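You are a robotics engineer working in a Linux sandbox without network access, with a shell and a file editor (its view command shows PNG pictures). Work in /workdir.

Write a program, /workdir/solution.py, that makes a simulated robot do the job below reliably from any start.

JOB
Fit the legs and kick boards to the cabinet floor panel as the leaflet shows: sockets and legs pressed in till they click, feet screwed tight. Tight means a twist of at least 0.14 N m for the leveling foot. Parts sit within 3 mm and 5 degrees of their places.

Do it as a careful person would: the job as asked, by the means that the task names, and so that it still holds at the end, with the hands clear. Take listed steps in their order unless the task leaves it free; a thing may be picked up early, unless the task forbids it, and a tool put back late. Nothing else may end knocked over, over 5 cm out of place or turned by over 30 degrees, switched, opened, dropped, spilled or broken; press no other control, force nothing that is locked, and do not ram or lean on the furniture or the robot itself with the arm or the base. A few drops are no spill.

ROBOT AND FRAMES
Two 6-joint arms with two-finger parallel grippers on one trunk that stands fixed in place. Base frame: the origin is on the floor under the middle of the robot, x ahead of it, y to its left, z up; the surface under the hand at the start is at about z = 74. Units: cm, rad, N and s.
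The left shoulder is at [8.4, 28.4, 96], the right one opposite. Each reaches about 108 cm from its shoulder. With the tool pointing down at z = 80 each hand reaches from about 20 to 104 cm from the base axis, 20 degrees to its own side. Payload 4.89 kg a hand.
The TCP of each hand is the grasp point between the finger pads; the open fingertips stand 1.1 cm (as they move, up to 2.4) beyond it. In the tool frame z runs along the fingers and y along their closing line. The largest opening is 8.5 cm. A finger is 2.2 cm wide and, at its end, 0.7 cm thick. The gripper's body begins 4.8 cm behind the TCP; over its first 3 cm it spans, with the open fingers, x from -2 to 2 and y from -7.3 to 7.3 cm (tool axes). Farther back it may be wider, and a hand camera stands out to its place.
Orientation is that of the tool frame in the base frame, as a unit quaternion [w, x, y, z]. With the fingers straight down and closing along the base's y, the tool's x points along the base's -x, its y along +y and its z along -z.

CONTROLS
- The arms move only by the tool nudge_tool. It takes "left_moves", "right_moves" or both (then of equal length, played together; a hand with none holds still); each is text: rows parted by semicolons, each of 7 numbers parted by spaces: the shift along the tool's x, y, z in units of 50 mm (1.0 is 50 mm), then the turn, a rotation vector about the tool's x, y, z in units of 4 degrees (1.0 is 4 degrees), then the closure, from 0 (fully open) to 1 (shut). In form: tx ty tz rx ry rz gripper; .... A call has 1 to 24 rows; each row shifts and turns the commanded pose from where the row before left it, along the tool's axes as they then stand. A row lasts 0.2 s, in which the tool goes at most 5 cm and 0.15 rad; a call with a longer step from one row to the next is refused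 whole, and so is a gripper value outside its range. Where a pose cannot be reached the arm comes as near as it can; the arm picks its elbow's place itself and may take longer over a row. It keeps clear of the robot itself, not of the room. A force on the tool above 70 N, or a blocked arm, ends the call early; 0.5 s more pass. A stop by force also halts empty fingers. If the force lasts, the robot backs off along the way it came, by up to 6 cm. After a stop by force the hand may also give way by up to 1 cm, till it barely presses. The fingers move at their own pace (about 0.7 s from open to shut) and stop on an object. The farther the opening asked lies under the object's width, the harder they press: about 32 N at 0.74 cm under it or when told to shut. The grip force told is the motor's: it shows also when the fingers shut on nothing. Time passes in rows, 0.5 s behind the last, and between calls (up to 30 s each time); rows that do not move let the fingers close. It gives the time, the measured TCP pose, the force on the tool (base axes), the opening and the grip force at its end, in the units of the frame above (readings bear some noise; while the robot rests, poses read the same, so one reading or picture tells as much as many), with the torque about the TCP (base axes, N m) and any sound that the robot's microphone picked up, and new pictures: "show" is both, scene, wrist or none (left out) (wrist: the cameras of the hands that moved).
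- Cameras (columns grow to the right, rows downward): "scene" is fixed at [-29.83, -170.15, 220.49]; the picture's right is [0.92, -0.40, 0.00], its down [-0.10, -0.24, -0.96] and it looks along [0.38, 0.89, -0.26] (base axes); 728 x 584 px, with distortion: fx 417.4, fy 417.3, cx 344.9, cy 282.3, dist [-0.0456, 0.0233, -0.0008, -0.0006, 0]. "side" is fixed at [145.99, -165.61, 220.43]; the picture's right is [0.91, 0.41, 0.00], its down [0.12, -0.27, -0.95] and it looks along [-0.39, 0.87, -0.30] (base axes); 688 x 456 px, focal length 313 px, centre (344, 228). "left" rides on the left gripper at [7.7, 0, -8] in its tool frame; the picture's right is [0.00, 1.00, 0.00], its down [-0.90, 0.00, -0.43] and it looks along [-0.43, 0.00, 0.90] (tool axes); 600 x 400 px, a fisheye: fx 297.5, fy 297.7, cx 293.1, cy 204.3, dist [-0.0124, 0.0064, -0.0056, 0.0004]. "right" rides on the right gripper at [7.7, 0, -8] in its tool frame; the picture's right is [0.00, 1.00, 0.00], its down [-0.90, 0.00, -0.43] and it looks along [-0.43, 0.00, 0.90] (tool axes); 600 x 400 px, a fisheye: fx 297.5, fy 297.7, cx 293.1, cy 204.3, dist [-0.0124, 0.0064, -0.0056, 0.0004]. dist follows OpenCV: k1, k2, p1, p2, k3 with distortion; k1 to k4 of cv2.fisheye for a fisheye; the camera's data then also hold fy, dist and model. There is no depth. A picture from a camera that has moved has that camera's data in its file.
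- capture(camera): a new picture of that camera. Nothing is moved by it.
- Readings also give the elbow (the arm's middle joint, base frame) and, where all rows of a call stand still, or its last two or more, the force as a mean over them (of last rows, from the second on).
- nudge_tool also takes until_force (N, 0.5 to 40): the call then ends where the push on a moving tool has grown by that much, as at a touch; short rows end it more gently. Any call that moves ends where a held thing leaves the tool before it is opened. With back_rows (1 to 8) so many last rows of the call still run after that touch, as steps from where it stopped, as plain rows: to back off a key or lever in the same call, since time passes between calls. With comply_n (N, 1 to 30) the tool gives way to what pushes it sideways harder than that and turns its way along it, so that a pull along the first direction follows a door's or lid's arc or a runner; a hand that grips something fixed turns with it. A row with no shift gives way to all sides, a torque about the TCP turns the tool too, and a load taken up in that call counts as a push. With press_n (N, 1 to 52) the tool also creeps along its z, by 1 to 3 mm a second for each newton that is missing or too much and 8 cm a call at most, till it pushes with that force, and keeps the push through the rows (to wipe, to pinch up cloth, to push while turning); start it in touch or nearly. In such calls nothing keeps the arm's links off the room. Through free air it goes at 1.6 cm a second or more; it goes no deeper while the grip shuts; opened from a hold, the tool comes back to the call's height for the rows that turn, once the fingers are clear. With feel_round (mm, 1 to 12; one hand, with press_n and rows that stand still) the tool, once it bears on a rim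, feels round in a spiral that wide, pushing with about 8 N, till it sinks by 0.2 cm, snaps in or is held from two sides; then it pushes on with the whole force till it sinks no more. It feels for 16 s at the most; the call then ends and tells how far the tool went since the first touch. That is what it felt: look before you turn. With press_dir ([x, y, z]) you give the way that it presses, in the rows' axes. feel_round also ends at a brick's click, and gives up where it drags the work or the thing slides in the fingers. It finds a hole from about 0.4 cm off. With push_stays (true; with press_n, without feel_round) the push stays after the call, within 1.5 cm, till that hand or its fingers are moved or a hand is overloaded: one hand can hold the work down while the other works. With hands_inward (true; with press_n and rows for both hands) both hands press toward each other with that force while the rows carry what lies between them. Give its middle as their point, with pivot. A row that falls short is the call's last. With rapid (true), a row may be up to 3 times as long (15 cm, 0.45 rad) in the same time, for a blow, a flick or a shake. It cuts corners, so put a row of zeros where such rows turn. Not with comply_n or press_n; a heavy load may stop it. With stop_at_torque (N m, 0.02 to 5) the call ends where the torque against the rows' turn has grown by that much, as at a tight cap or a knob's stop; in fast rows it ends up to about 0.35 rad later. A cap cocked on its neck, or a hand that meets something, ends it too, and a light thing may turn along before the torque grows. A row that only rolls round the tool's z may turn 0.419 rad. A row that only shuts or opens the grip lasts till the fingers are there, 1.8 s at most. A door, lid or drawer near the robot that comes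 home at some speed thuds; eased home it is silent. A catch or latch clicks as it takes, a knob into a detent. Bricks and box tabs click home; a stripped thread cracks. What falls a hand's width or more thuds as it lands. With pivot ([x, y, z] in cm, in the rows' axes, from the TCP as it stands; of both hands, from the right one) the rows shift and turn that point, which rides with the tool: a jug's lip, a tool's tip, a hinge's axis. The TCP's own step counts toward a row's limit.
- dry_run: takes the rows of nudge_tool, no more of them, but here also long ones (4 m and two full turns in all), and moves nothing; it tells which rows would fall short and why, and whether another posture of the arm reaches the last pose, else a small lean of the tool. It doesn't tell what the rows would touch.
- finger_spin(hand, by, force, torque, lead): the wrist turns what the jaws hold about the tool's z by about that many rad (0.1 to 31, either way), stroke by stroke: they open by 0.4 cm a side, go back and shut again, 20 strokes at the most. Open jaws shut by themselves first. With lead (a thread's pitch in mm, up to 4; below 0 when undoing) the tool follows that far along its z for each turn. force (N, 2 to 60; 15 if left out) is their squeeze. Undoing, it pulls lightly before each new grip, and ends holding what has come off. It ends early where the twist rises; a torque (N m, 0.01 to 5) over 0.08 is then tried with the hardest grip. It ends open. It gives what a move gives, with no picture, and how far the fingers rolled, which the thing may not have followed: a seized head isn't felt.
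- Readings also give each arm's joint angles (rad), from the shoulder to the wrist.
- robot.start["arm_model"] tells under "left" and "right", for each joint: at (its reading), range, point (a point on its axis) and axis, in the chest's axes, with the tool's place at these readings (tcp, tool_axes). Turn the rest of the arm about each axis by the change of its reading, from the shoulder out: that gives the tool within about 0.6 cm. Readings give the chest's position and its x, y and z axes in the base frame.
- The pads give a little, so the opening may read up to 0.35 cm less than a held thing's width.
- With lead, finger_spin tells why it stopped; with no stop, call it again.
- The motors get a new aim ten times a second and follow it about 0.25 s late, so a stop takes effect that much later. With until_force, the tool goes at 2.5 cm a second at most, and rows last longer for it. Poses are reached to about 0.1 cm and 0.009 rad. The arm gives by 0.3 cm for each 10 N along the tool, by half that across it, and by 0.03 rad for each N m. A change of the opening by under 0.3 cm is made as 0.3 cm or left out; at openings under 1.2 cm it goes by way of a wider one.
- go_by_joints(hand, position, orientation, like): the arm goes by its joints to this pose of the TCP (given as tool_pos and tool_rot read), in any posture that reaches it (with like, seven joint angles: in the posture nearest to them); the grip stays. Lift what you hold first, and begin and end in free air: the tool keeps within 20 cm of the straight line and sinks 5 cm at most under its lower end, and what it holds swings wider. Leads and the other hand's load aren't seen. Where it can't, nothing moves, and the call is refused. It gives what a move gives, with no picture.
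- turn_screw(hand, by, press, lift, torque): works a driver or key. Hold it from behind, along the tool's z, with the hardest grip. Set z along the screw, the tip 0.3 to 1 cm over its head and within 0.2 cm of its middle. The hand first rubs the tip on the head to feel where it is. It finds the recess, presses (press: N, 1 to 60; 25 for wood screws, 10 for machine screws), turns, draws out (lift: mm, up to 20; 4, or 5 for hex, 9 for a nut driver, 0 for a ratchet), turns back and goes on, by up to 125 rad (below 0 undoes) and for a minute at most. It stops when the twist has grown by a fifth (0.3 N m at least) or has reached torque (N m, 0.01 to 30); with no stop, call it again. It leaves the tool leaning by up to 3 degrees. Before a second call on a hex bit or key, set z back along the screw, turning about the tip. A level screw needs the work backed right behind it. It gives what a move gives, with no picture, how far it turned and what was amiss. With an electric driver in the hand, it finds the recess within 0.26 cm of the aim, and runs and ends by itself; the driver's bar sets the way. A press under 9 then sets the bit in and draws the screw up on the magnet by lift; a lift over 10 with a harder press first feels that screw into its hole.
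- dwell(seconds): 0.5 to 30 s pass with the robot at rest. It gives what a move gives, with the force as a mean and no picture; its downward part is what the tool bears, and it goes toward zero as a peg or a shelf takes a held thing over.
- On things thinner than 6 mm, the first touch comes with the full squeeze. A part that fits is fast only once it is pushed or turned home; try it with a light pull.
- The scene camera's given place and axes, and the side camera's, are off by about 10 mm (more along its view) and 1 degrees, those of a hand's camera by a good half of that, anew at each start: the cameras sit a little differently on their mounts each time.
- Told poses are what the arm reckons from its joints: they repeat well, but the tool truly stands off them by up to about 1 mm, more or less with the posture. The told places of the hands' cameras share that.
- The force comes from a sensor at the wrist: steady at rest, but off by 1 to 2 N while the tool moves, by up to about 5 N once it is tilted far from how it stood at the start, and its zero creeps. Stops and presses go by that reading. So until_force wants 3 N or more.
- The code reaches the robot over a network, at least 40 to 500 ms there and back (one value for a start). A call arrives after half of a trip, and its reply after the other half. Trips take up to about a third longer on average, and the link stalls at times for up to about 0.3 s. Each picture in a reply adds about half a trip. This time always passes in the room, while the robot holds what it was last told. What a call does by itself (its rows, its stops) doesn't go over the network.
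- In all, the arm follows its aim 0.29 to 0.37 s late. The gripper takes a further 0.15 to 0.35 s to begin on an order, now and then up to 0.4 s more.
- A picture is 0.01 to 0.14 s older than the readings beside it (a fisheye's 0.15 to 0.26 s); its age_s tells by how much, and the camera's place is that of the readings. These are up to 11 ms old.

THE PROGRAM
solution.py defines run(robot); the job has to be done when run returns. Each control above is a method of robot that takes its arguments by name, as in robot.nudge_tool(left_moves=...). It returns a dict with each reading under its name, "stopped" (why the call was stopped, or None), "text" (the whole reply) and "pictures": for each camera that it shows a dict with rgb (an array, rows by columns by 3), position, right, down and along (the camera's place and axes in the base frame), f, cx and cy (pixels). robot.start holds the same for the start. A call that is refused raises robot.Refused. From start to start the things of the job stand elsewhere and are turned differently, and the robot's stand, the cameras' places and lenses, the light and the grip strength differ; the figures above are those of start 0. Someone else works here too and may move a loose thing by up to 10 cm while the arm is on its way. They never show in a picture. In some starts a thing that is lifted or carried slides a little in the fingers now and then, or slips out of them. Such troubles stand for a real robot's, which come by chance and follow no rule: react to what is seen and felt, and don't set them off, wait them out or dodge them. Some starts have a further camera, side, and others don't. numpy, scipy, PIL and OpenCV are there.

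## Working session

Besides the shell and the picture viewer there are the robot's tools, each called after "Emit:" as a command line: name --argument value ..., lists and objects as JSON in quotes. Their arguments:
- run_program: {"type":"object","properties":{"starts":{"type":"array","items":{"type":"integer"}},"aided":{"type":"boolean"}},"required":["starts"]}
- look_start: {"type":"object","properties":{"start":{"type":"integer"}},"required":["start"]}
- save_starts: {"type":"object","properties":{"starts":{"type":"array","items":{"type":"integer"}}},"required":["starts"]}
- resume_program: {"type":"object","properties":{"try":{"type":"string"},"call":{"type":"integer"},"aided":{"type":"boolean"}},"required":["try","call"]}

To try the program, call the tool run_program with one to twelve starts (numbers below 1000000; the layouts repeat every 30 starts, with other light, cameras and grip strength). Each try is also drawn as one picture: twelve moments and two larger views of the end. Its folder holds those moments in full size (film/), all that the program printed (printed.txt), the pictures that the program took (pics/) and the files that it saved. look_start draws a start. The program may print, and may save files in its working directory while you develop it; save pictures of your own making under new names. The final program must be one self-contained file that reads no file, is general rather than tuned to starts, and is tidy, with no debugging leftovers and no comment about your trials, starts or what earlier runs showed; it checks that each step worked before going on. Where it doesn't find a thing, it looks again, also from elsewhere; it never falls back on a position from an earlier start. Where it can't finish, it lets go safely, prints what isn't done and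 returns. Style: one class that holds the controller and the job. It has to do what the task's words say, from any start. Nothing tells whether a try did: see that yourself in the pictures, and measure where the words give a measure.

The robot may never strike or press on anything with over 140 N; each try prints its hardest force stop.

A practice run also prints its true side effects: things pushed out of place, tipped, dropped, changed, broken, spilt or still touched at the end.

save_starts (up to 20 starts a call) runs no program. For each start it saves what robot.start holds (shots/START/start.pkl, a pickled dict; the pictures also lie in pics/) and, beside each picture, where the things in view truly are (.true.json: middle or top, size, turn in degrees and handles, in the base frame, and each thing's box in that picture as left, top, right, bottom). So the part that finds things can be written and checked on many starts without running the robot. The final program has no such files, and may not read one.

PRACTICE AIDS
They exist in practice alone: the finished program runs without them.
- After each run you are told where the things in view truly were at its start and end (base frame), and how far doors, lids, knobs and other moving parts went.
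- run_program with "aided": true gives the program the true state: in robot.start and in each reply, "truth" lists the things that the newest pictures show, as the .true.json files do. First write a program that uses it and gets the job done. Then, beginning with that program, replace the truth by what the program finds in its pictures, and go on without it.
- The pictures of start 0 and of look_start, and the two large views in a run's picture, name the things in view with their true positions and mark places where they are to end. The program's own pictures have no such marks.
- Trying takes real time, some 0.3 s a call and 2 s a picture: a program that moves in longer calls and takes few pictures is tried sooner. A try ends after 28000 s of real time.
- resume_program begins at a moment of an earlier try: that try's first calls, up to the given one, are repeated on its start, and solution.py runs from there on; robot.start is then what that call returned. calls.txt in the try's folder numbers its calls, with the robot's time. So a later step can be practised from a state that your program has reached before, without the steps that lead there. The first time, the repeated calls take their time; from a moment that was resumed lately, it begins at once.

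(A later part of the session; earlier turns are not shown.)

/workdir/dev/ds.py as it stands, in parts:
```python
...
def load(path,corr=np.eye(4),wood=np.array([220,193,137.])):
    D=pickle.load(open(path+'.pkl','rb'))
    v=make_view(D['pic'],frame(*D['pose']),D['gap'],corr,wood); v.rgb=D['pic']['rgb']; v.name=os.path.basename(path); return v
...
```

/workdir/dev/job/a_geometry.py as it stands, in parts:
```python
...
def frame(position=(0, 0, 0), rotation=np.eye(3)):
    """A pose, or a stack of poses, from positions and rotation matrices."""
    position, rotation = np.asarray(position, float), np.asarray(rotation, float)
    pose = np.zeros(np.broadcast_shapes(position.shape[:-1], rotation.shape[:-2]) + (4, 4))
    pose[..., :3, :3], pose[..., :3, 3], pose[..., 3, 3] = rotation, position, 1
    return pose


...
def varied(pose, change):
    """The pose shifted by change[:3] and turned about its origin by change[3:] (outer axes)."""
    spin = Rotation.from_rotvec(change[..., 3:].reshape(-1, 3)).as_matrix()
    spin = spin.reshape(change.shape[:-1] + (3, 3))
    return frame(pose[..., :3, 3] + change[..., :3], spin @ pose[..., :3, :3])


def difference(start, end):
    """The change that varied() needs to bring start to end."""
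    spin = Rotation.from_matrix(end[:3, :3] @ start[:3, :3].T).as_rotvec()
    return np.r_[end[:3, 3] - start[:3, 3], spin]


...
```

```bash
cd /workdir && wc -l runs/012_start22/log.txt && cut -c1-210 runs/012_start22/log.txt | sed -n 1,130p; cat dev/t16.py
```

```text
1002 runs/012_start22/log.txt
[   3    5.7     4] panel [80.27 -8.17 74.3 ] tilt 0.3 az -0.2 0.81 | truth d [ 0.67  0.43 -0.6 ] yaw -90.0 tilt 0
[   9   19.6     5] cal right 3 [-0.33 -0.04 -0.89] [ 0.36 -0.01 -0.03] [250.01 221.21 160.4 ] [79.52 -8.53 74.89] tilt 0.3 az -0.1
[  19   38.5    40] survey right panel:0.81 rack:0.44 leaflet:0.77
[  19   38.5    40]       side board [ 76.22 -50.21  79.32] tilt 0.2 az 2.4 0.68
[  19   38.5    40]       front board [ 75.55 -41.46  79.3 ] tilt 0.1 az 2.3 0.65
[  19   38.5    40]       leg [ 63.19 -30.28  79.48] tilt 0.0 az 10.5 0.75
[  19   38.5    40]       leg [ 69.41 -30.    79.47] tilt 0.0 az 152.9 0.73
[  19   38.5    40]       leg [ 75.58 -29.73  79.45] tilt 0.1 az -142.2 0.7
[  19   38.5    40]       leg [ 81.79 -29.44  79.42] tilt 0.2 az -98.8 0.66
[  19   38.5    40]       connector [ 97.54 -32.4   76.11] tilt 90.0 az 10.1 0.6
[  26   85.4    41] cal left 3 [ 0.06 -0.12 -0.13] [-0.52 -0.15 -0.19] [239.82 205.54 147.42] [79.58 -8.63 74.89] tilt 0.3 az -0.5
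[  36  104.0    60] survey left panel:0.81 rack:0.44 leaflet:0.77 tray:0.76
[  36  104.0    60]       foot [76.83 31.26 76.54] tilt 0.1 az 92.8 0.77
[  36  104.0    60]       foot [77.26 22.76 76.54] tilt 0.0 az 75.5 0.74
[  36  104.0    60]       socket [67.69 13.74 77.14] tilt 0.1 az -113.4 0.72
[  36  104.0    60]       socket [67.25 22.24 77.14] tilt 0.1 az -124.3 0.72
[  36  104.0    60]       foot [66.85 30.75 76.53] tilt 0.0 az 57.7 0.71
[  36  104.0    60]       socket [77.69 14.24 77.13] tilt 0.1 az -97.0 0.71
[  36  104.0    60]       socket [87.68 14.74 77.14] tilt 0.1 az -93.1 0.69
[  36  104.0    60]       foot [59.46 16.27 75.72] tilt 54.1 az -178.5 0.56
[  36  104.0    60] ===== socket [ 8.5 -9.5]
[  36  104.0    60] plan right socket [67.69 13.74 77.14] tilt 0.1 az -113.4 cost 0.1 final True open 6.1 lean 0->0 cam [ 7.44 -1.99 10.09] tcp [-0.    0.    2.09] goal [ 87.99 -18.2   76.57] (0.1s)
[  43  139.5    60] take [67.68 13.89 77.14] tilt 0.6 az -113.5 moved [0.15 0.56] score [0.74] gap 4.02 39.1 F [ 0.  -0.3  0.5] | truth d [-0.02  0.09  0.04] yaw -87.0 tilt 0
[  48  151.4    60]   held d [ 0.13  0.13 -0.08] [0.52 0.91 0.  ] score 0.55 | truth d [ 0.02 -0.02  0.11] yaw 56.0 tilt 1
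[  48  151.4    61]   panel d [-0.04  0.06  0.13] [0.07 0.09 0.48] score 0.70 | truth d [-0.06  0.03  0.13] yaw -90.0 tilt 0
[  49  153.0    61]   row err [0.1  0.39] r p [ 87.92 -17.92  80.96] F [ 0.5 -0.5  0. ] T [0.07 0.08 0.01] gap 4.02 
[  50  154.3    61]   row err [0.05 0.33] r p [ 87.89 -18.    80.24] F [ 0.3 -0.9 -0.3] T [0.13 0.05 0.02] gap 4.02 
[  51  155.6    61]   row err [0.08 0.57] r p [ 87.91 -18.03  80.34] F [-0.1 -0.3 -0.1] T [0.05 0.   0.01] gap 4.02 
[  52  156.8    61]   row err [0.06 0.31] r p [ 87.91 -17.93  80.26] F [ 0.3 -0.5 -0.6] T [0.07 0.06 0.01] gap 4.02 
[  53  159.9    61]   row STOP err [0.23 0.37] r p [ 87.89 -18.07  79.54] F [ 0.8 -0.7 -0.3] T [-0.01  0.1   0.01] gap 4.02 stopped in row 12 (right hand): the force on the tool changed by as much as was asked;
[  54  161.2    61]   row err [0.15 0.23] r p [ 87.92 -17.85  80.38] F [ 0.7 -0.6 -0.8] T [0.09 0.11 0.01] gap 4.02 
[  54  161.2    61] enter False 0.55
[  57  164.3    61]   held d [ 0.   -0.02  0.05] [ 0.26 -0.2  -0.  ] score 0.58 | truth d [-0.01  0.    0.1 ] yaw 56.0 tilt 0
[  57  164.3    61]   panel d [ 0.01  0.04 -0.01] [ 0.04  0.06 -0.02] score 0.72 | truth d [-0.05  0.07  0.12] yaw -90.0 tilt 0
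[  58  165.9    61]   row err [0.04 0.35] r p [ 87.93 -17.93  81.07] F [ 0.6  0.  -0.5] T [-0.01  0.08  0.01] gap 4.02 
[  59  167.2    61]   row err [0.03 0.51] r p [ 87.91 -17.94  80.28] F [ 0.4 -0.2 -0.2] T [0.03 0.08 0.01] gap 4.02 
[  60  168.5    61]   row err [0.05 0.19] r p [ 87.9  -17.93  80.27] F [-0.1 -0.8 -0.2] T [0.1  0.01 0.02] gap 4.02 
[  61  169.7    61]   row err [0.1  0.35] r p [ 87.99 -17.99  80.36] F [-0.1 -0.6 -0.5] T [0.09 0.   0.  ] gap 4.02 
[  62  172.8    61]   row STOP err [0.23 0.3 ] r p [ 87.95 -18.03  79.57] F [ 0.2 -1.1 -0.5] T [0.07 0.11 0.01] gap 4.02 stopped in row 13 (right hand): the force on the tool changed by as much as was asked; th
[  63  174.1    61]   row err [0.07 0.22] r p [ 87.95 -17.91  80.49] F [ 0.5 -0.2 -0.1] T [0.04 0.08 0.  ] gap 4.02 
[  63  174.1    61] enter False 0.64
[  64  175.4    61]   row err [0.06 0.22] r p [ 88.05 -18.    81.06] F [ 0.7 -0.2 -0.6] T [0.04 0.12 0.  ] gap 4.02 
[  65  176.6    61]   row err [0.14 0.45] r p [ 87.93 -17.86  80.34] F [ 0.6 -0.9 -0.6] T [0.12 0.1  0.01] gap 4.02 
[  66  177.9    61]   row err [0.09 0.22] r p [ 88.03 -18.01  80.23] F [ 0.3 -0.6 -0.4] T [0.09 0.05 0.  ] gap 4.02 
[  67  179.2    61]   row err [0.06 0.22] r p [ 88.02 -18.01  80.32] F [ 0.6 -0.1 -0.6] T [0.02 0.09 0.  ] gap 4.02 
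[  68  182.4    61]   row STOP err [0.32 0.21] r p [ 88.01 -17.98  79.67] F [ 0.2 -0.5  0.2] T [0.08 0.13 0.01] gap 4.02 stopped in row 13 (right hand): the force on the tool changed by as much as was asked; th
[  69  183.6    61]   row err [0.03 0.47] r p [ 88.01 -17.98  80.46] F [ 0.3 -0.5 -0.8] T [0.06 0.05 0.  ] gap 4.02 
[  69  183.6    61] enter False 0.61
[  70  184.9    61]   row err [0.05 0.32] r p [ 87.89 -17.88  81.07] F [ 0.6  0.  -0.4] T [0.01 0.09 0.  ] gap 4.02 
[  71  186.2    61]   row err [0.07 0.32] r p [ 87.89 -17.86  80.27] F [ 0.7 -0.8 -0.3] T [0.11 0.11 0.01] gap 4.02 
[  72  187.4    61]   row err [0.08 0.22] r p [ 87.79 -17.95  80.31] F [ 0.5 -0.2 -0.6] T [0.04 0.08 0.01] gap 4.02 
[  73  188.7    61]   row err [0.08 0.47] r p [ 87.91 -17.85  80.29] F [ 0.8 -0.4 -0.2] T [0.06 0.12 0.  ] gap 4.02 
[  74  191.5    61]   row STOP err [0.33 0.32] r p [ 87.93 -18.01  79.65] F [ 1.2 -2.7 -0.4] T [0.01 0.05 0.  ] gap 4.02 stopped in row 11 (right hand): the force on the tool changed by as much as was asked; th
[  75  192.7    61]   row err [0.13 0.15] r p [ 87.81 -17.79  80.48] F [ 0.2 -0.7 -0.9] T [0.11 0.03 0.  ] gap 4.02 
[  75  192.7    61] enter False 0.63
[  76  194.0    61]   row err [0.08 0.15] r p [ 87.99 -18.03  80.98] F [-0.1 -0.1 -1. ] T [ 0.02 -0.01  0.  ] gap 4.02 
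[  77  195.3    61]   row err [0.07 0.15] r p [ 87.97 -18.1   80.34] F [-0.1 -0.7 -0.3] T [0.11 0.   0.01] gap 4.02 
[  78  196.6    61]   row err [0.11 0.32] r p [ 87.87 -17.99  80.34] F [ 0.5 -0.3 -0.4] T [0.06 0.08 0.01] gap 4.02 
[  79  197.8    61]   row err [0.06 0.15] r p [ 87.97 -18.1   80.27] F [ 0.6 -0.7 -0.5] T [0.11 0.09 0.  ] gap 4.02 
[  80  200.3    61]   row STOP err [0.3  0.15] r p [ 87.97 -18.    79.64] F [ 0.4 -0.6 -0.6] T [0.07 0.08 0.01] gap 4.02 stopped in row 10 (right hand): the force on the tool changed by as much as was asked; th
[  81  201.6    61]   row err [0.04 0.21] r p [ 87.96 -18.01  80.45] F [ 0.3 -0.4 -0.9] T [0.07 0.06 0.  ] gap 4.02 
[  81  201.6    61] enter False 0.60
[  82  202.9    61]   row err [0.06 0.26] r p [ 87.96 -17.93  81.05] F [ 0.7 -0.4 -0.6] T [0.07 0.12 0.  ] gap 4.02 
[  83  204.1    61]   row err [0.05 0.32] r p [ 87.95 -17.91  80.33] F [ 0.3 -0.7 -0.6] T [0.1  0.04 0.01] gap 4.02 
[  84  205.4    61]   row err [0.11 0.15] r p [ 87.97 -17.79  80.22] F [ 0.5  0.  -0.6] T [0.01 0.09 0.01] gap 4.02 
[  85  206.7    61]   row err [0.05 0.15] r p [ 87.96 -17.92  80.32] F [ 0.8  0.2 -0.6] T [-0.03  0.13  0.01] gap 4.02 
[  86  209.8    61]   row STOP err [0.33 0.21] r p [ 87.95 -17.94  79.67] F [ 0.5 -1.4  0.2] T [0.11 0.07 0.01] gap 4.02 stopped in row 13 (right hand): the force on the tool changed by as much as was asked; th
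[  87  211.1    61]   row err [0.13 0.47] r p [ 87.86 -17.79  80.49] F [ 0.7 -0.5 -0.6] T [0.07 0.11 0.  ] gap 4.02 
[  87  211.1    61] enter False 0.64
[  88  212.3    61]   row err [0.09 0.19] r p [ 87.93 -18.05  81.02] F [ 0.5 -0.2 -0.8] T [0.03 0.07 0.  ] gap 4.02 
[  89  213.6    61]   row err [0.04 0.32] r p [ 87.83 -18.04  80.28] F [ 0.6 -0.5 -0.5] T [0.08 0.09 0.01] gap 4.02 
[  90  214.8    61]   row err [0.04 0.15] r p [ 87.84 -18.04  80.27] F [ 0.6 -0.2 -0.3] T [0.03 0.09 0.01] gap 4.02 
[  91  216.1    61]   row err [0.11 0.15] r p [ 87.86 -17.93  80.37] F [ 0.5 -0.5  0. ] T [0.08 0.08 0.01] gap 4.02 
[  92  219.4    61]   row STOP err [0.17 0.32] r p [ 87.9  -18.    79.51] F [ 0.5 -0.4  0.5] T [0.04 0.01 0.01] gap 4.02 stopped in row 14 (right hand): the force on the tool changed by as much as was asked; th
[  92  219.4    61] enter True -0.34
[  93  221.0    61]   row STOP err [1.07 0.32] r p [ 87.92 -18.    79.42] F [ 0.3 -0.3  0.4] T [0.04 0.03 0.02] gap 4.02 stopped in row 5 (right hand): the force on the tool changed by as much as was asked; the
[  93  221.0    61] touch at 0.77
[  94  222.9    61]   row err [0.38 0.  ] r p [ 87.92 -18.    79.38] F [-1.2 -0.9  6.5] T [0.04 0.14 0.01] gap 4.02 
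[  95  224.5    61]   row err [0.45 0.  ] r p [ 87.93 -18.02  79.17] F [-1.5 -0.9  7.1] T [0.01 0.13 0.02] gap 4.02 
[  96  226.4    61]   row err [0.77 0.16] r p [ 87.91 -18.02  79.04] F [-3.5 -1.4 13.2] T [0.01 0.16 0.01] gap 4.02 
[  97  228.1    61]   row err [1.03 0.  ] r p [ 87.93 -18.01  78.96] F [-4.6 -1.7 16.5] T [0.02 0.16 0.01] gap 4.02 
[  98  229.7    61]   sound heard: snap
[  98  229.7    61]   row err [0.96 0.26] r p [ 87.94 -18.03  78.6 ] F [-3.2 -1.5 15.3] T [ 0.11  0.28 -0.01] gap 4.02 
[  99  231.6    61]   row err [0.   0.11] r p [ 87.94 -18.03  78.6 ] F [ 1.  -0.3  0.2] T [0.12 0.12 0.02] gap 4.02 
[ 101  235.3    61] ===== socket [8.5 9.5]
[ 101  235.3    61] plan right socket [77.69 14.24 77.13] tilt 0.1 az -97.0 cost 0.4 final True open 6.1 lean 10->10 cam [-2.37 -8.83  8.62] tcp [-0.04 -0.17  2.07] goal [88.05  0.97 76.6 ] (0.0s)
[ 107  249.6    61] take [77.72 14.41 77.13] tilt 0.5 az -96.7 moved [0.17 0.53] score [0.68] gap 4.1 38.6 F [ 0.2 -1.4 -1.2] | truth d [-0.08  0.11  0.03] yaw -87.0 tilt 0
[ 111  257.2    61]   held d [-0.04  0.05 -0.06] [-0.08  0.16 -0.  ] score 0.57 | truth d [-0.15  0.12  0.13] yaw -5.0 tilt 0
[ 111  257.2    61]   panel d [ 0.    0.07 -0.07] [-0.01  0.07  0.04] score 0.71 | truth d [-0.05  0.14  0.04] yaw -90.0 tilt 0
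[ 112  259.2    61]   row err [0.08 0.19] r p [88.05  0.79 80.92] F [ 0.4 -0.8 -1.3] T [0.15 0.04 0.02] gap 4.1 
[ 113  260.4    61]   row err [0.03 0.39] r p [88.    0.77 80.21] F [ 0.6  0.2 -1.4] T [0.02 0.06 0.01] gap 4.1 
[ 114  261.7    61]   row err [0.05 0.19] r p [88.01  0.76 80.2 ] F [ 0.9 -0.2 -0.7] T [0.06 0.11 0.03] gap 4.1 
[ 115  262.9    61]   row err [0.12 0.09] r p [87.94  0.9  80.22] F [ 0.2 -0.4 -0.7] T [0.08 0.02 0.01] gap 4.1 
[ 116  265.4    61]   row STOP err [0.41 0.62] r p [87.98  0.77 79.68] F [ 0.7 -0.5 -1.2] T [0.05 0.09 0.03] gap 4.1 stopped in row 9 (right hand): the force on the tool changed by as much as was asked; the 
[ 117  266.6    61]   row err [0.09 0.19] r p [88.01  0.86 80.44] F [ 0.5 -0.3 -1.4] T [0.09 0.06 0.01] gap 4.1 
[ 117  266.6    61] enter False 0.67
[ 120  270.0    62]   held d [ 0.01  0.02 -0.02] [-0.14  0.01  0.01] score 0.54 | truth d [-0.11  0.1   0.1 ] yaw -5.0 tilt 0
[ 120  270.0    62]   panel d [ 0.   -0.    0.01] [ 0.    0.05 -0.02] score 0.71 | truth d [-0.04  0.14  0.06] yaw -90.0 tilt 0
[ 121  272.0    62]   row err [0.04 0.23] r p [88.    0.82 80.98] F [ 0.5 -0.7 -1.2] T [0.14 0.04 0.03] gap 4.1 
[ 122  273.2    62]   row err [0.05 0.38] r p [88.01  0.83 80.24] F [ 0.8 -0.3 -1.5] T [0.09 0.1  0.03] gap 4.1 
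[ 123  274.5    62]   row err [0.12 0.15] r p [88.12  0.8  80.14] F [ 0.8 -0.7 -0.6] T [0.12 0.11 0.04] gap 4.1 
[ 124  275.8    62]   row err [0.05 0.18] r p [88.01  0.8  80.26] F [ 0.8 -0.5 -0.7] T [0.09 0.1  0.04] gap 4.1 
[ 125  278.2    62]   row STOP err [0.42 0.15] r p [88.    0.8  79.68] F [ 0.1 -0.7 -0.9] T [0.16 0.05 0.03] gap 4.1 stopped in row 9 (right hand): the force on the tool changed by as much as was asked; the 
[ 126  279.5    62]   row err [0.06 0.67] r p [88.03  0.81 80.42] F [ 0.8 -0.5 -0.9] T [0.11 0.1  0.02] gap 4.1 
[ 126  279.5    62] enter False 0.66
[ 127  280.8    62]   row err [0.06 0.15] r p [88.09  0.77 80.91] F [ 0.5 -0.2 -1.2] T [0.06 0.05 0.01] gap 4.1 
[ 128  282.0    62]   row err [0.06 0.15] r p [88.11  0.76 80.27] F [ 0.6  0.  -1.2] T [0.03 0.07 0.02] gap 4.1 
[ 129  283.3    62]   row err [0.07 0.18] r p [88.1   0.78 80.14] F [ 0.7  0.  -1.3] T [0.05 0.09 0.02] gap 4.1 
[ 130  284.6    62]   row err [0.06 0.61] r p [88.12  0.79 80.27] F [ 0.5  0.  -1. ] T [0.03 0.06 0.02] gap 4.1 
[ 131  286.7    62]   row STOP err [0.58 0.15] r p [88.18  0.83 79.84] F [ 0.5 -0.5 -0.2] T [0.1  0.08 0.03] gap 4.1 stopped in row 8 (right hand): the force on the tool changed by as much as was asked; the 
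[ 132  288.0    62]   row err [0.06 0.18] r p [88.06  0.76 80.34] F [ 0.7 -0.2 -1.3] T [0.09 0.08 0.02] gap 4.1 
[ 132  288.0    62] enter False 0.58
[ 133  289.3    62]   row err [0.06 0.38] r p [87.99  0.86 81.01] F [ 0.6 -0.3 -1.4] T [0.08 0.07 0.02] gap 4.1 
[ 134  290.5    62]   row err [0.03 0.58] r p [87.96  0.87 80.22] F [ 0.4 -0.5 -0.6] T [0.09 0.05 0.03] gap 4.1 
[ 135  291.8    62]   row err [0.02 0.15] r p [87.96  0.86 80.22] F [ 0.8 -0.1 -0.9] T [0.05 0.1  0.03] gap 4.1 
[ 136  293.1    62]   row err [0.03 0.79] r p [87.98  0.86 80.21] F [ 0.5 -0.5 -1. ] T [0.11 0.05 0.02] gap 4.1 
[ 137  295.7    62]   row STOP err [0.38 0.29] r p [87.99  0.8  79.64] F [ 1.2  0.1 -0.1] T [0.06 0.06 0.03] gap 4.1 stopped in row 10 (right hand): the force on the tool changed by as much as was asked; the
[ 138  296.9    62]   row err [0.1  0.55] r p [87.86  0.8  80.35] F [ 0.7  0.  -1. ] T [0.03 0.09 0.01] gap 4.1 
[ 138  296.9    62] enter False 0.59
[ 139  298.2    62]   row err [0.03 0.32] r p [88.05  0.71 80.99] F [ 0.7 -0.6 -1.7] T [0.13 0.08 0.02] gap 4.1 
[ 140  299.5    62]   row err [0.05 0.31] r p [88.08  0.71 80.25] F [ 0.4 -0.2 -1. ] T [0.06 0.05 0.02] gap 4.1 
[ 141  300.7    62]   row err [0.09 0.29] r p [88.07  0.69 80.12] F [ 0.7 -0.2 -1.2] T [0.07 0.08 0.03] gap 4.1 
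[ 142  302.0    62]   row err [0.04 0.29] r p [88.08  0.69 80.23] F [ 0.7  0.  -1.3] T [0.05 0.09 0.02] gap 4.1 
[ 143  304.6    62]   row STOP err [0.48 0.32] r p [88.07  0.69 79.74] F [ 0.5  0.4 -0.7] T [0.01 0.1  0.03] gap 4.1 stopped in row 10 (right hand): the force on the tool changed by as much as was asked; the
[ 144  305.8    62]   row err [0.02 0.46] r p [88.05  0.71 80.34] F [ 1.  -0.3 -1.2] T [0.07 0.14 0.02] gap 4.1 
[ 144  305.8    62] enter False 0.58
[ 145  307.1    62]   row err [0.08 0.32] r p [87.98  0.91 80.98] F [ 0.4 -0.2 -0.8] T [0.07 0.06 0.01] gap 4.1 
[ 146  308.4    62]   row err [0.07 0.29] r p [88.12  0.87 80.23] F [ 0.8 -0.2 -0.8] T [0.06 0.11 0.03] gap 4.1 
[ 147  309.6    62]   row err [0.06 0.6 ] r p [87.99  0.87 80.22] F [ 0.4 -0.5 -1.1] T [0.11 0.06 0.03] gap 4.1 
[ 148  310.9    62]   row err [0.06 0.29] r p [88.11  0.87 80.22] F [ 0.6 -0.5 -1.1] T [0.1  0.07 0.03] gap 4.1 
exec(open('/workdir/dev/job/a_geometry.py').read())
import pickle,sys
np.set_printoptions(precision=2,suppress=True,linewidth=200,sign=' ',floatmode='fixed')
f=open(sys.argv[1]+'/calls.pkl','rb'); r=pickle.load(f)[2]; a,b=int(sys.argv[2]),int(sys.argv[3])
T=lambda r,h:frame(r[h+'_tool_pos'],Rotation.from_quat(np.roll(r[h+'_tool_rot'],-1)).as_matrix())
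cmd={h:T(r,h) for h in SIDE}
for n in range(1,b):
    name,kw,r=pickle.load(f)
    if name!='nudge_tool': continue
    h='left' if 'left_moves' in kw else 'right'; c0=cmd[h]
    for row in kw[h+'_moves'].split(';'):
        v=np.array(row.split(),float); cmd[h]=cmd[h]@varied(np.eye(4),np.r_[v[:3]*5,np.radians(v[3:6]*4)])
    d=difference(cmd[h],T(r,h)); m=difference(c0,cmd[h])
    if n>=a: print(n,h[0],'move',m[:3],np.degrees(m[3:]),'err',d[:3],np.degrees(d[3:]),'STOP' if r['stopped'] else '',r[h+'_joint angles'])
    if r['stopped']: cmd[h]=T(r,h)
```

```bash
cd /workdir && python3 dev/t16.py runs/012_start22 44 100 | cut -c1-190; python3 - <<'E'
import pickle
f=open('/workdir/runs/012_start22/calls.pkl','rb'); r=pickle.load(f)[2]
for n in range(1,54):
    name,kw,r=pickle.load(f)
    if n in (50,53): print(kw, r['text'])
E
```

```text
44 r move [-0.01 -0.01  4.00] [ 0.00  0.00  0.00] err [-0.01 -0.07 -0.06] [ 0.01  0.10  0.16]  [0.571, 0.965, 0.0, 0.941, 1.911, 1.56, -0.33]
45 r move [ 15.34 -24.34  -0.60] [   0.48    1.01 -164.72] err [-0.09 -0.01 -0.10] [ 0.02 -0.09  0.19]  [0.227, 0.969, 0.0, 0.951, 1.93, 1.571, 2.201]
46 r move [ 4.88 -7.74 -0.19] [  0.17  -0.10 -52.41] err [-0.08 -0.03 -0.07] [ 0.02  0.08 -0.04]  [0.126, 1.033, 0.0, 0.831, 1.871, 1.576, 3.019]
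47 r move [ 0.15  0.01 -0.03] [-0.01  0.02  0.20] err [ 0.00 -0.06 -0.01] [ 0.03  0.06 -0.24]  [0.126, 1.038, 0.0, 0.819, 1.864, 1.576, 3.019]
49 r move [-0.16  0.28 -1.33] [-0.68  0.87 -0.01] err [-0.00  0.02 -0.08] [ 0.18 -0.30 -0.24]  [0.131, 1.058, 0.0, 0.815, 1.869, 1.583, 3.025]
50 r move [ 0.00 -0.07 -0.68] [-0.15  0.36 -0.00] err [-0.03  0.01 -0.12] [-0.08 -0.13 -0.35]  [0.133, 1.072, 0.0, 0.805, 1.861, 1.588, 3.026]
51 r move [ 0.03  0.01  0.04] [ 0.27 -0.17  0.11] err [-0.05 -0.03 -0.05] [ 0.24 -0.00  0.10]  [0.129, 1.068, 0.0, 0.81, 1.866, 1.58, 3.014]
52 r move [ 0.01  0.04 -0.06] [-0.32 -0.13 -0.45] err [-0.06  0.03 -0.07] [-0.02  0.16  0.10]  [0.133, 1.072, 0.0, 0.803, 1.861, 1.588, 3.026]
53 r move [ 0.02 -0.06 -0.93] [ 0.26 -0.17  0.00] err [-0.10 -0.05  0.14] [ 0.01 -0.21  0.10] STOP [0.131, 1.07, 0.0, 0.827, 1.895, 1.583, 3.025]
54 r move [ 0.03  0.08  0.89] [-0.03  0.37 -0.00] err [-0.00  0.14 -0.05] [ 0.21  0.11 -0.00]  [0.133, 1.07, 0.0, 0.803, 1.862, 1.581, 3.025]
55 r move [ 0.00 -0.13  1.95] [-0.21 -0.11  0.00] err [ 0.08  0.09  0.02] [-0.19  0.38 -0.00]  [0.133, 1.054, 0.0, 0.782, 1.82, 1.59, 3.026]
56 r move [-0.08  0.04 -0.07] [ 0.39 -0.27  0.00] err [ 0.02  0.05 -0.00] [-0.04  0.02  0.00]  [0.131, 1.044, 0.0, 0.808, 1.847, 1.583, 3.025]
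58 r move [ 0.06  0.08 -1.25] [-0.31  0.17 -0.00] err [ 0.03  0.07  0.02] [ 0.28 -0.15  0.00]  [0.131, 1.058, 0.0, 0.813, 1.866, 1.583, 3.025]
59 r move [-0.01 -0.03 -0.77] [-0.31  0.17 -0.00] err [ 0.01  0.10  0.00] [ 0.05  0.31 -0.00]  [0.133, 1.072, 0.0, 0.801, 1.859, 1.59, 3.026]
60 r move [ 0.02 -0.02  0.02] [ 0.23 -0.46  0.01] err [-0.01  0.13 -0.02] [-0.11  0.20 -0.00]  [0.134, 1.066, 0.0, 0.815, 1.874, 1.592, 3.028]
61 r move [ 0.03 -0.03  0.03] [ 0.16  0.11 -0.00] err [ 0.05  0.09  0.04] [ 0.20  0.04 -0.00]  [0.131, 1.066, 0.0, 0.815, 1.876, 1.583, 3.025]
62 r move [-0.06  0.03 -1.01] [-0.31  0.17 -0.00] err [ 0.07  0.03  0.26] [-0.06 -0.09  0.00] STOP [0.133, 1.075, 0.0, 0.817, 1.885, 1.592, 3.026]
63 r move [-0.02  0.07  0.88] [ 0.27  0.12 -0.00] err [ 0.02  0.05  0.04] [ 0.16  0.16 -0.00]  [0.133, 1.068, 0.0, 0.805, 1.862, 1.585, 3.026]
64 r move [ 0.06 -0.05  0.56] [-0.16 -0.16  0.00] err [ 0.06  0.01  0.05] [ 0.31  0.32 -0.00]  [0.131, 1.065, 0.0, 0.798, 1.85, 1.585, 3.025]
65 r move [-0.03  0.04 -0.76] [-0.16 -0.16  0.00] err [-0.03  0.11  0.10] [-0.06  0.07 -0.00]  [0.136, 1.066, 0.0, 0.813, 1.876, 1.595, 3.03]
66 r move [ 0.09 -0.10 -0.04] [ 0.37  0.25 -0.00] err [-0.01  0.06  0.03] [ 0.10  0.23 -0.00]  [0.131, 1.073, 0.0, 0.803, 1.866, 1.585, 3.025]
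67 r move [-0.01  0.05  0.07] [-0.16 -0.16  0.00] err [-0.01  0.01  0.05] [ 0.26  0.39 -0.00]  [0.131, 1.072, 0.0, 0.803, 1.864, 1.585, 3.025]
68 r move [ 0.00  0.05 -0.97] [-0.16 -0.16  0.00] err [-0.02 -0.01  0.38] [ 0.34  0.19 -0.00] STOP [0.133, 1.073, 0.0, 0.82, 1.89, 1.587, 3.025]
69 r move [ 0.01  0.02  0.78] [-0.09  0.19 -0.00] err [-0.01 -0.02  0.01] [-0.33  0.33 -0.00]  [0.134, 1.072, 0.0, 0.798, 1.857, 1.592, 3.028]
70 r move [-0.16  0.07  0.59] [ 0.33 -0.33  0.00] err [ 0.04  0.01  0.04] [-0.23  0.02 -0.00]  [0.133, 1.056, 0.0, 0.817, 1.871, 1.587, 3.026]
71 r move [-0.04 -0.02 -0.77] [-0.10  0.31 -0.00] err [ 0.07  0.05  0.01] [-0.13 -0.29  0.00]  [0.133, 1.063, 0.0, 0.822, 1.883, 1.587, 3.026]
72 r move [-0.04 -0.05  0.03] [-0.10  0.31 -0.00] err [ 0.01  0.01  0.02] [ 0.03 -0.13 -0.00]  [0.133, 1.065, 0.0, 0.817, 1.871, 1.585, 3.026]
73 r move [ 0.06  0.04 -0.01] [-0.16 -0.16  0.00] err [ 0.07  0.06  0.01] [-0.30  0.20 -0.00]  [0.136, 1.072, 0.0, 0.803, 1.862, 1.592, 3.028]
74 r move [-0.05 -0.05 -0.94] [ 0.33 -0.33  0.00] err [ 0.14 -0.05  0.32] [-0.31 -0.12  0.00] STOP [0.133, 1.07, 0.0, 0.827, 1.895, 1.59, 3.026]
75 r move [-0.08  0.10  0.80] [ 0.01  0.32 -0.00] err [-0.04  0.12  0.03] [ 0.04  0.15 -0.00]  [0.134, 1.066, 0.0, 0.81, 1.866, 1.587, 3.028]
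76 r move [ 0.14 -0.25  0.57] [-0.04 -0.15  0.00] err [-0.00  0.13 -0.04] [ 0.09  0.29 -0.00]  [0.131, 1.063, 0.0, 0.801, 1.854, 1.587, 3.025]
77 r move [-0.03 -0.02 -0.68] [-0.04 -0.15  0.00] err [ 0.01  0.08  0.01] [ 0.13  0.44 -0.00]  [0.131, 1.068, 0.0, 0.808, 1.866, 1.587, 3.025]
78 r move [-0.02  0.06 -0.04] [-0.04 -0.15  0.00] err [-0.08  0.13  0.05] [ 0.11  0.12 -0.00]  [0.133, 1.061, 0.0, 0.824, 1.883, 1.588, 3.026]
79 r move [ 0.08 -0.05 -0.04] [ 0.01  0.32 -0.00] err [-0.06  0.08  0.02] [ 0.16  0.26 -0.00]  [0.131, 1.07, 0.0, 0.806, 1.866, 1.587, 3.025]
80 r move [-0.01  0.05 -0.92] [-0.04 -0.15  0.00] err [-0.05  0.12  0.32] [ 0.20  0.41 -0.00] STOP [0.131, 1.077, 0.0, 0.812, 1.876, 1.587, 3.025]
81 r move [-0.02 -0.04  0.81] [-0.04 -0.15  0.00] err [ 0.01  0.03  0.00] [-0.03 -0.21  0.00]  [0.133, 1.063, 0.0, 0.819, 1.88, 1.588, 3.026]
82 r move [-0.00  0.14  0.60] [ 0.03  0.21 -0.00] err [ 0.01 -0.02  0.01] [ 0.00  0.05 -0.00]  [0.133, 1.065, 0.0, 0.799, 1.852, 1.587, 3.026]
83 r move [-0.01  0.06 -0.75] [-0.03 -0.26  0.00] err [ 0.01 -0.06  0.04] [-0.01 -0.27  0.00]  [0.134, 1.065, 0.0, 0.817, 1.88, 1.588, 3.026]
84 r move [ 0.00  0.04 -0.03] [ 0.01  0.32 -0.00] err [ 0.02  0.02 -0.04] [ 0.03 -0.13  0.00]  [0.134, 1.073, 0.0, 0.803, 1.864, 1.587, 3.028]
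85 r move [-0.02 -0.08  0.08] [-0.04 -0.15  0.00] err [ 0.03 -0.02 -0.02] [ 0.07  0.02 -0.00]  [0.133, 1.072, 0.0, 0.805, 1.864, 1.587, 3.026]
86 r move [-0.01  0.05 -0.97] [-0.04 -0.15  0.00] err [ 0.03 -0.09  0.31] [ 0.04 -0.19  0.00] STOP [0.133, 1.072, 0.0, 0.82, 1.89, 1.59, 3.026]
87 r move [ 0.00  0.07  0.78] [ 0.03  0.21 -0.00] err [-0.09  0.08  0.04] [-0.43  0.20 -0.00]  [0.136, 1.07, 0.0, 0.803, 1.859, 1.595, 3.03]
88 r move [-0.01 -0.23  0.56] [ 0.43 -0.20  0.00] err [-0.01  0.05  0.02] [-0.38  0.35 -0.12]  [0.131, 1.061, 0.0, 0.805, 1.857, 1.587, 3.025]
89 r move [-0.07  0.04 -0.72] [-0.04 -0.15  0.11] err [-0.04  0.02 -0.00] [-0.40  0.03 -0.11]  [0.133, 1.061, 0.0, 0.829, 1.888, 1.588, 3.025]
90 r move [ 0.02  0.03  0.02] [ 0.01  0.32 -0.00] err [-0.05 -0.01 -0.03] [-0.35  0.17 -0.11]  [0.131, 1.066, 0.0, 0.815, 1.871, 1.587, 3.025]
91 r move [ 0.01  0.03  0.03] [-0.04 -0.15  0.00] err [-0.05  0.07  0.04] [-0.31  0.32 -0.11]  [0.133, 1.066, 0.0, 0.813, 1.869, 1.587, 3.026]
92 r move [-0.00 -0.08 -1.02] [-0.04 -0.15  0.00] err [-0.01  0.08  0.21] [-0.33 -0.00 -0.11] STOP [0.133, 1.07, 0.0, 0.829, 1.899, 1.588, 3.026]
93 r move [-0.05 -0.01 -1.16] [ 0.01  0.32 -0.00] err [ 0.07  0.01  1.07] [-0.01 -0.32  0.00] STOP [0.133, 1.072, 0.0, 0.829, 1.899, 1.588, 3.026]
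94 r move [-0.00 -0.00 -0.42] [ 0.00  0.00  0.00] err [ 0.00  0.00  0.38] [ 0.00  0.00  0.00]  [0.133, 1.073, 0.0, 0.829, 1.901, 1.588, 3.026]
95 r move [-0.00 -0.00 -0.28] [ 0.00  0.00  0.00] err [ 0.01 -0.01  0.45] [ 0.00  0.00  0.00]  [0.133, 1.075, 0.0, 0.831, 1.904, 1.588, 3.026]
96 r move [ 0.01 -0.02 -0.45] [ 0.00  0.00  0.00] err [-0.02  0.01  0.77] [-0.10 -0.13  0.00]  [0.133, 1.077, 0.0, 0.831, 1.906, 1.59, 3.026]
97 r move [-0.02 -0.00 -0.34] [-0.10 -0.13  0.00] err [ 0.02  0.02  1.03] [-0.00 -0.00  0.00]  [0.133, 1.079, 0.0, 0.831, 1.908, 1.59, 3.026]
98 r move [ 0.02  0.01 -0.29] [ 0.00  0.00  0.00] err [ 0.01 -0.01  0.96] [ 0.21  0.14 -0.00]  [0.131, 1.082, 0.0, 0.831, 1.911, 1.587, 3.025]
99 r move [ 0.01 -0.01  0.96] [ 0.21  0.14 -0.00] err [ 0.00  0.00 -0.00] [ 0.11  0.01 -0.00]  [0.131, 1.08, 0.0, 0.833, 1.911, 1.587, 3.025]
{'right_moves': '-0.00199 0.01239 0.13667 -0.01390 -0.09603 -0.00038 1.00000;0.00000 0.00000 0.00000 0.00000 0.00000 0.00000 1.00000;0.00000 0.00000 0.00000 0.00000 0.00000 0.00000 1.00000'} clock: 154.3
left_tool_pos: [49.98, 45.04, 107.96]
left_tool_rot: [0.0, 0.002, 1.0, -0.001]
left_contact_force: [0.3, -0.1, -0.2]
left_mean force: [0.42, -0.17, -0.31]
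left_wrist_torque: [0.03, 0.05, -0.01]
left_finger_gap: 8.5
left_grasp_force: 0.2
left_joint angles: [-0.379, -0.161, 0.0, 1.878, 1.717, 1.569, -0.382]
left_elbow: [0.01, 38.79, 138.01]
right_tool_pos: [87.89, -18.0, 80.24]
right_tool_rot: [0.009, 0.992, 0.123, -0.007]
right_contact_force: [0.3, -0.9, -0.3]
right_mean force: [0.43, -0.62, -0.35]
right_wrist_torque: [0.13, 0.05, 0.02]
right_finger_gap: 4.02
right_grasp_force: 38.7
right_joint angles: [0.133, 1.072, 0.0, 0.805, 1.861, 1.588, 3.026]
right_elbow: [42.91, -36.39, 116.4]
right joints allow a turn about the tool's z of: [0.0, -5.934]
chest position: [0.0, 0.0, 95.99]
chest axes: [[1.0, 0.0, 0.0], [0.0, 1.0, 0.0], [0.0, 0.0, 1.0]]
head pan, tilt: [-0.126, 0.798]
{'right_moves': '0.00023 0.00079 0.01556 0.00447 0.00473 0.00001 1.00000;0.00022 0.00080 0.01556 0.00447 0.00473 0.00001 1.00000;0.00022 0.00080 0.01555 0.00447 0.00473 0.00001 1.00000;0.00021 0.00081 0.01555 0.00447 0.00473 0.00001 1.00000;0.00021 0.00081 0.01555 0.00447 0.00473 0.00001 1.00000;0.00020 0.00082 0.01555 0.00447 0.00473 0.00001 1.00000;0.00019 0.00082 0.01555 0.00447 0.00473 0.00001 1.00000;0.00019 0.00083 0.01555 0.00447 0.00473 0.00001 1.00000;0.00018 0.00083 0.01555 0.00447 0.00473 0.00001 1.00000;0.00018 0.00083 0.01555 0.00447 0.00473 0.00001 1.00000;0.00017 0.00084 0.01555 0.00447 0.00473 0.00001 1.00000;0.00017 0.00084 0.01555 0.00447 0.00473 0.00001 1.00000;0.00000 0.00000 0.00000 0.00000 0.00000 0.00000 1.00000;0.00000 0.00000 0.00000 0.00000 0.00000 0.00000 1.00000', 'until_force': 3.0} clock: 159.9
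left_tool_pos: [49.98, 45.03, 107.97]
left_tool_rot: [0.0, 0.002, 1.0, -0.001]
left_contact_force: [0.3, -0.4, -0.1]
left_wrist_torque: [0.07, 0.06, -0.01]
left_finger_gap: 8.5
left_grasp_force: 0.1
left_joint angles: [-0.379, -0.161, 0.0, 1.878, 1.717, 1.569, -0.382]
left_elbow: [0.01, 38.79, 138.01]
right_tool_pos: [87.89, -18.07, 79.54]
right_tool_rot: [0.007, 0.992, 0.124, -0.002]
right_contact_force: [0.8, -0.7, -0.3]
right_wrist_torque: [-0.01, 0.1, 0.01]
right_finger_gap: 4.02
right_grasp_force: 38.6
right_joint angles: [0.131, 1.07, 0.0, 0.827, 1.895, 1.583, 3.025]
right_elbow: [42.89, -36.51, 116.4]
right joints allow a turn about the tool's z of: [0.0, -5.934]
chest position: [0.0, 0.0, 95.99]
chest axes: [[1.0, 0.0, 0.0], [0.0, 1.0, 0.0], [0.0, 0.0, 1.0]]
head pan, tilt: [-0.126, 0.798]
stopped in row 12 (right hand): the force on the tool changed by as much as was asked; the commanded pose now lies on the row's line, as far along as the tool got
```

```bash
cd /workdir
cat > solution.py <<'E'
exec(open('/workdir/dev/job/a_geometry.py').read())
np.set_printoptions(precision=2,suppress=True,linewidth=200,sign=' ',floatmode='fixed')
def run(robot):
    T=lambda r:frame(r['left_tool_pos'],Rotation.from_quat(np.roll(r['left_tool_rot'],-1)).as_matrix())
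    cmd=[T(robot.start)]; last=[np.zeros(6)]
    def go(tag,rows,**kw):
        rows=[np.array(r,float) for r in rows]
        r=robot.nudge_tool(left_moves=';'.join(' '.join(f'{v:.6f}' for v in (*x[:3]/5,*x[3:]/4,0)) for x in rows),**kw)
        for x in rows: cmd[0]=cmd[0]@varied(np.eye(4),np.r_[x[:3],np.radians(x[3:])])
        d=difference(cmd[0],T(r)); d[3:]=np.degrees(d[3:])
        print(f'{tag:12s}',d,'change',d-last[0],r['stopped'] or ''); last[0]=d
    S=[[0]*6]*2
    go('far',[[-2,3,1,0,0,5]]*8+S)
    for k in range(3): go('zero',S)
    for size in (0.002,0.01,0.03,0.1,0.5):
        for k in range(4): go(f'x {size}',[[size,0,0,0,0,0]]+S)
    for k in range(4): go('z 0.3',[[0,0,0.3,0,0,0]]+S)
    for k in range(4): go('rz .1',[[0,0,0,0,0,.1]]+S)
    for k in range(4): go('many .01',[[0,0,0.01,0,0,0]]*10+S)
    for k in range(4): go('until',[[0,0,0.08,0,0,0]]*5+S,until_force=4)
    for k in range(4): go('comply',[[0,0,0.08,0,0,0]]*5+S,comply_n=5)
    for k in range(4): go('torque',[[0,0,0.08,0,0,0.1]]*5+S,stop_at_torque=.3)
    for k in range(4): go('long still',[[0,0,0.3,0,0,0]]+S*6)
    for k in range(4): go('no still',[[0,0,0.3,0,0,0]])
    for k in range(3): go('zero',S)
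E
```

```text
(no output)
```

Emit:
run_program --starts '[4]' --aided true

```text
start 4: the program ran to its end; ended at 106 s after 59 calls; force stops 0; side effects: tea towel is still touched; picture: runs/013_start4/film.png
truly, at the start (base frame, cm): cabinet floor panel middle [78.7, -8.8, 74.9], turned -90.0 degrees; front kick board middle [77.0, -39.4, 79.3], turned 0.0 degrees; side kick board middle [77.3, -48.2, 79.3], turned 0.0 degrees; corner connector middle [90.3, -30.0, 79.3], turned -90.0 degrees; leg socket middle [67.2, 13.2, 77.1], turned -90.0 degrees; cabinet leg middle [62.8, -32.8, 76.8], turned -153.0 degrees; leveling foot middle [77.2, 21.7, 76.5], turned -90.0 degrees; leg socket middle [77.2, 13.2, 77.1], turned -90.0 degrees; cabinet leg middle [60.7, -24.2, 75.6], turned -110.0 degrees; leveling foot middle [87.2, 21.7, 76.5], turned -90.0 degrees; leg socket middle [87.2, 13.2, 77.1], turned -90.0 degrees; cabinet leg middle [73.9, -29.0, 76.8], turned 78.0 degrees; leveling foot middle [67.2, 30.2, 76.5], turned -90.0 degrees; leg socket middle [59.0, 21.9, 75.9], turned 4.0 degrees; cabinet leg middle [83.8, -30.3, 79.4], turned -90.0 degrees; leveling foot middle [77.2, 30.2, 76.5], turned -90.0 degrees
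truly, at the end (base frame, cm): cabinet floor panel middle [78.7, -8.8, 74.9], turned -90.0 degrees; front kick board middle [77.0, -39.4, 79.3], turned 0.0 degrees; side kick board middle [77.3, -48.2, 79.3], turned 0.0 degrees; corner connector middle [90.3, -30.0, 79.3], turned -90.0 degrees; leg socket middle [67.2, 13.2, 77.1], turned -90.0 degrees; cabinet leg middle [62.8, -32.8, 76.8], turned -153.0 degrees; leveling foot middle [77.2, 21.7, 76.5], turned -90.0 degrees; leg socket middle [77.2, 13.2, 77.1], turned -90.0 degrees; cabinet leg middle [60.7, -24.2, 75.6], turned -110.0 degrees; leveling foot middle [87.2, 21.7, 76.5], turned -90.0 degrees; leg socket middle [87.2, 13.2, 77.1], turned -90.0 degrees; cabinet leg middle [73.9, -29.0, 76.8], turned 78.0 degrees; leveling foot middle [67.2, 30.2, 76.5], turned -90.0 degrees; leg socket middle [59.0, 21.9, 75.9], turned 4.0 degrees; cabinet leg middle [83.8, -30.3, 79.4], turned -90.0 degrees; leveling foot middle [77.2, 30.2, 76.5], turned -90.0 degrees
.01  0.00  0.00  0.00  0.16] change [-0.01  0.02  0.00  0.00  0.00  0.00] 
many .01     [ 0.02 -0.02 -0.02  0.00  0.00  0.16] change [ 0.03 -0.03 -0.02  0.00  0.00  0.00] 
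many .01     [-0.00 -0.02 -0.02  0.00  0.00  0.16] change [-0.02  0.00  0.00  0.00  0.00  0.00] 
until        [-0.00 -0.03  0.01  0.00  0.00  0.16] change [ 0.00 -0.01  0.03  0.00  0.00  0.00] 
until        [-0.00 -0.01  0.02  0.00  0.00  0.16] change [ 0.00  0.02  0.01  0.00  0.00  0.00] 
until        [-0.00 -0.04  0.01  0.00  0.00  0.16] change [ 0.00 -0.03 -0.01  0.00  0.00  0.00] 
until        [ 0.01 -0.03  0.01  0.00  0.00  0.16] change [ 0.01  0.01 -0.00  0.00  0.00  0.00] 
comply       [-0.01 -0.01  0.03  0.00  0.00  0.16] change [-0.02  0.02  0.02  0.00  0.00  0.00] 
comply       [-0.01  0.01  0.01  0.00  0.00  0.16] change [ 0.00  0.02 -0.02  0.00  0.00  0.00] 
comply       [ 0.01 -0.01 -0.01  0.11 -0.04  0.16] change [ 0.02 -0.02 -0.02  0.11 -0.04 -0.00] 
comply       [ 0.02 -0.01  0.01  0.00  0.00  0.16] change [ 0.01  0.00  0.02 -0.11  0.04  0.00] 
torque       [ 0.01 -0.02  0.02  0.00  0.00  0.19] change [-0.01 -0.01  0.01  0.00  0.00  0.03] 
torque       [ 0.04 -0.01  0.02  0.00  0.00  0.18] change [ 0.03  0.01 -0.00  0.00  0.00 -0.01] 
torque       [ 0.04 -0.01  0.00  0.00  0.00  0.21] change [ 0.00  0.00 -0.02  0.00  0.00  0.03] 
torque       [ 0.03 -0.03  0.00  0.00  0.00  0.20] change [-0.01 -0.02  0.00  0.00  0.00 -0.01] 
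long still   [ 0.02 -0.02  0.00  0.00  0.00  0.20] change [-0.01  0.01 -0.00  0.00  0.00  0.00] 
long still   [ 0.03 -0.03 -0.01 -0.04 -0.11  0.20] change [ 0.01 -0.01 -0.01 -0.04 -0.11 -0.00] 
long still   [ 0.05 -0.03  0.00 -0.04 -0.11  0.20] change [ 0.02  0.00  0.01  0.00  0.00  0.00] 
long still   [ 0.05 -0.01  0.00 -0.04 -0.11  0.20] change [ 0.00  0.02  0.00  0.00  0.00  0.00] 
no still     [ 0.05 -0.02  0.02  0.11 -0.04  0.20] change [ 0.00 -0.01  0.02  0.15  0.07  0.00] 
no still     [ 0.03 -0.01  0.16  0.13 -0.30  0.20] change [-0.02  0.01  0.14  0.02 -0.26 -0.00] 
no still     [ 0.07  0.01  0.34  0.41 -0.53  0.20] change [ 0.04  0.02  0.18  0.28 -0.23 -0.00] 
no still     [ 0.12  0.12  0.57  0.65 -0.87  0.20] change [ 0.05  0.11  0.23  0.24 -0.34 -0.00] 
zero         [ 0.12  0.12  0.57  0.65 -0.87  0.20] change [ 0.00  0.00  0.00  0.00  0.00  0.00] 
zero         [ 0.12  0.12  0.57  0.65 -0.87  0.20] change [ 0.00  0.00  0.00  0.00  0.00  0.00] 
zero         [ 0.12  0.12  0.57  0.65 -0.87  0.20] change [ 0.00  0.00  0.00  0.00  0.00  0.00]
```

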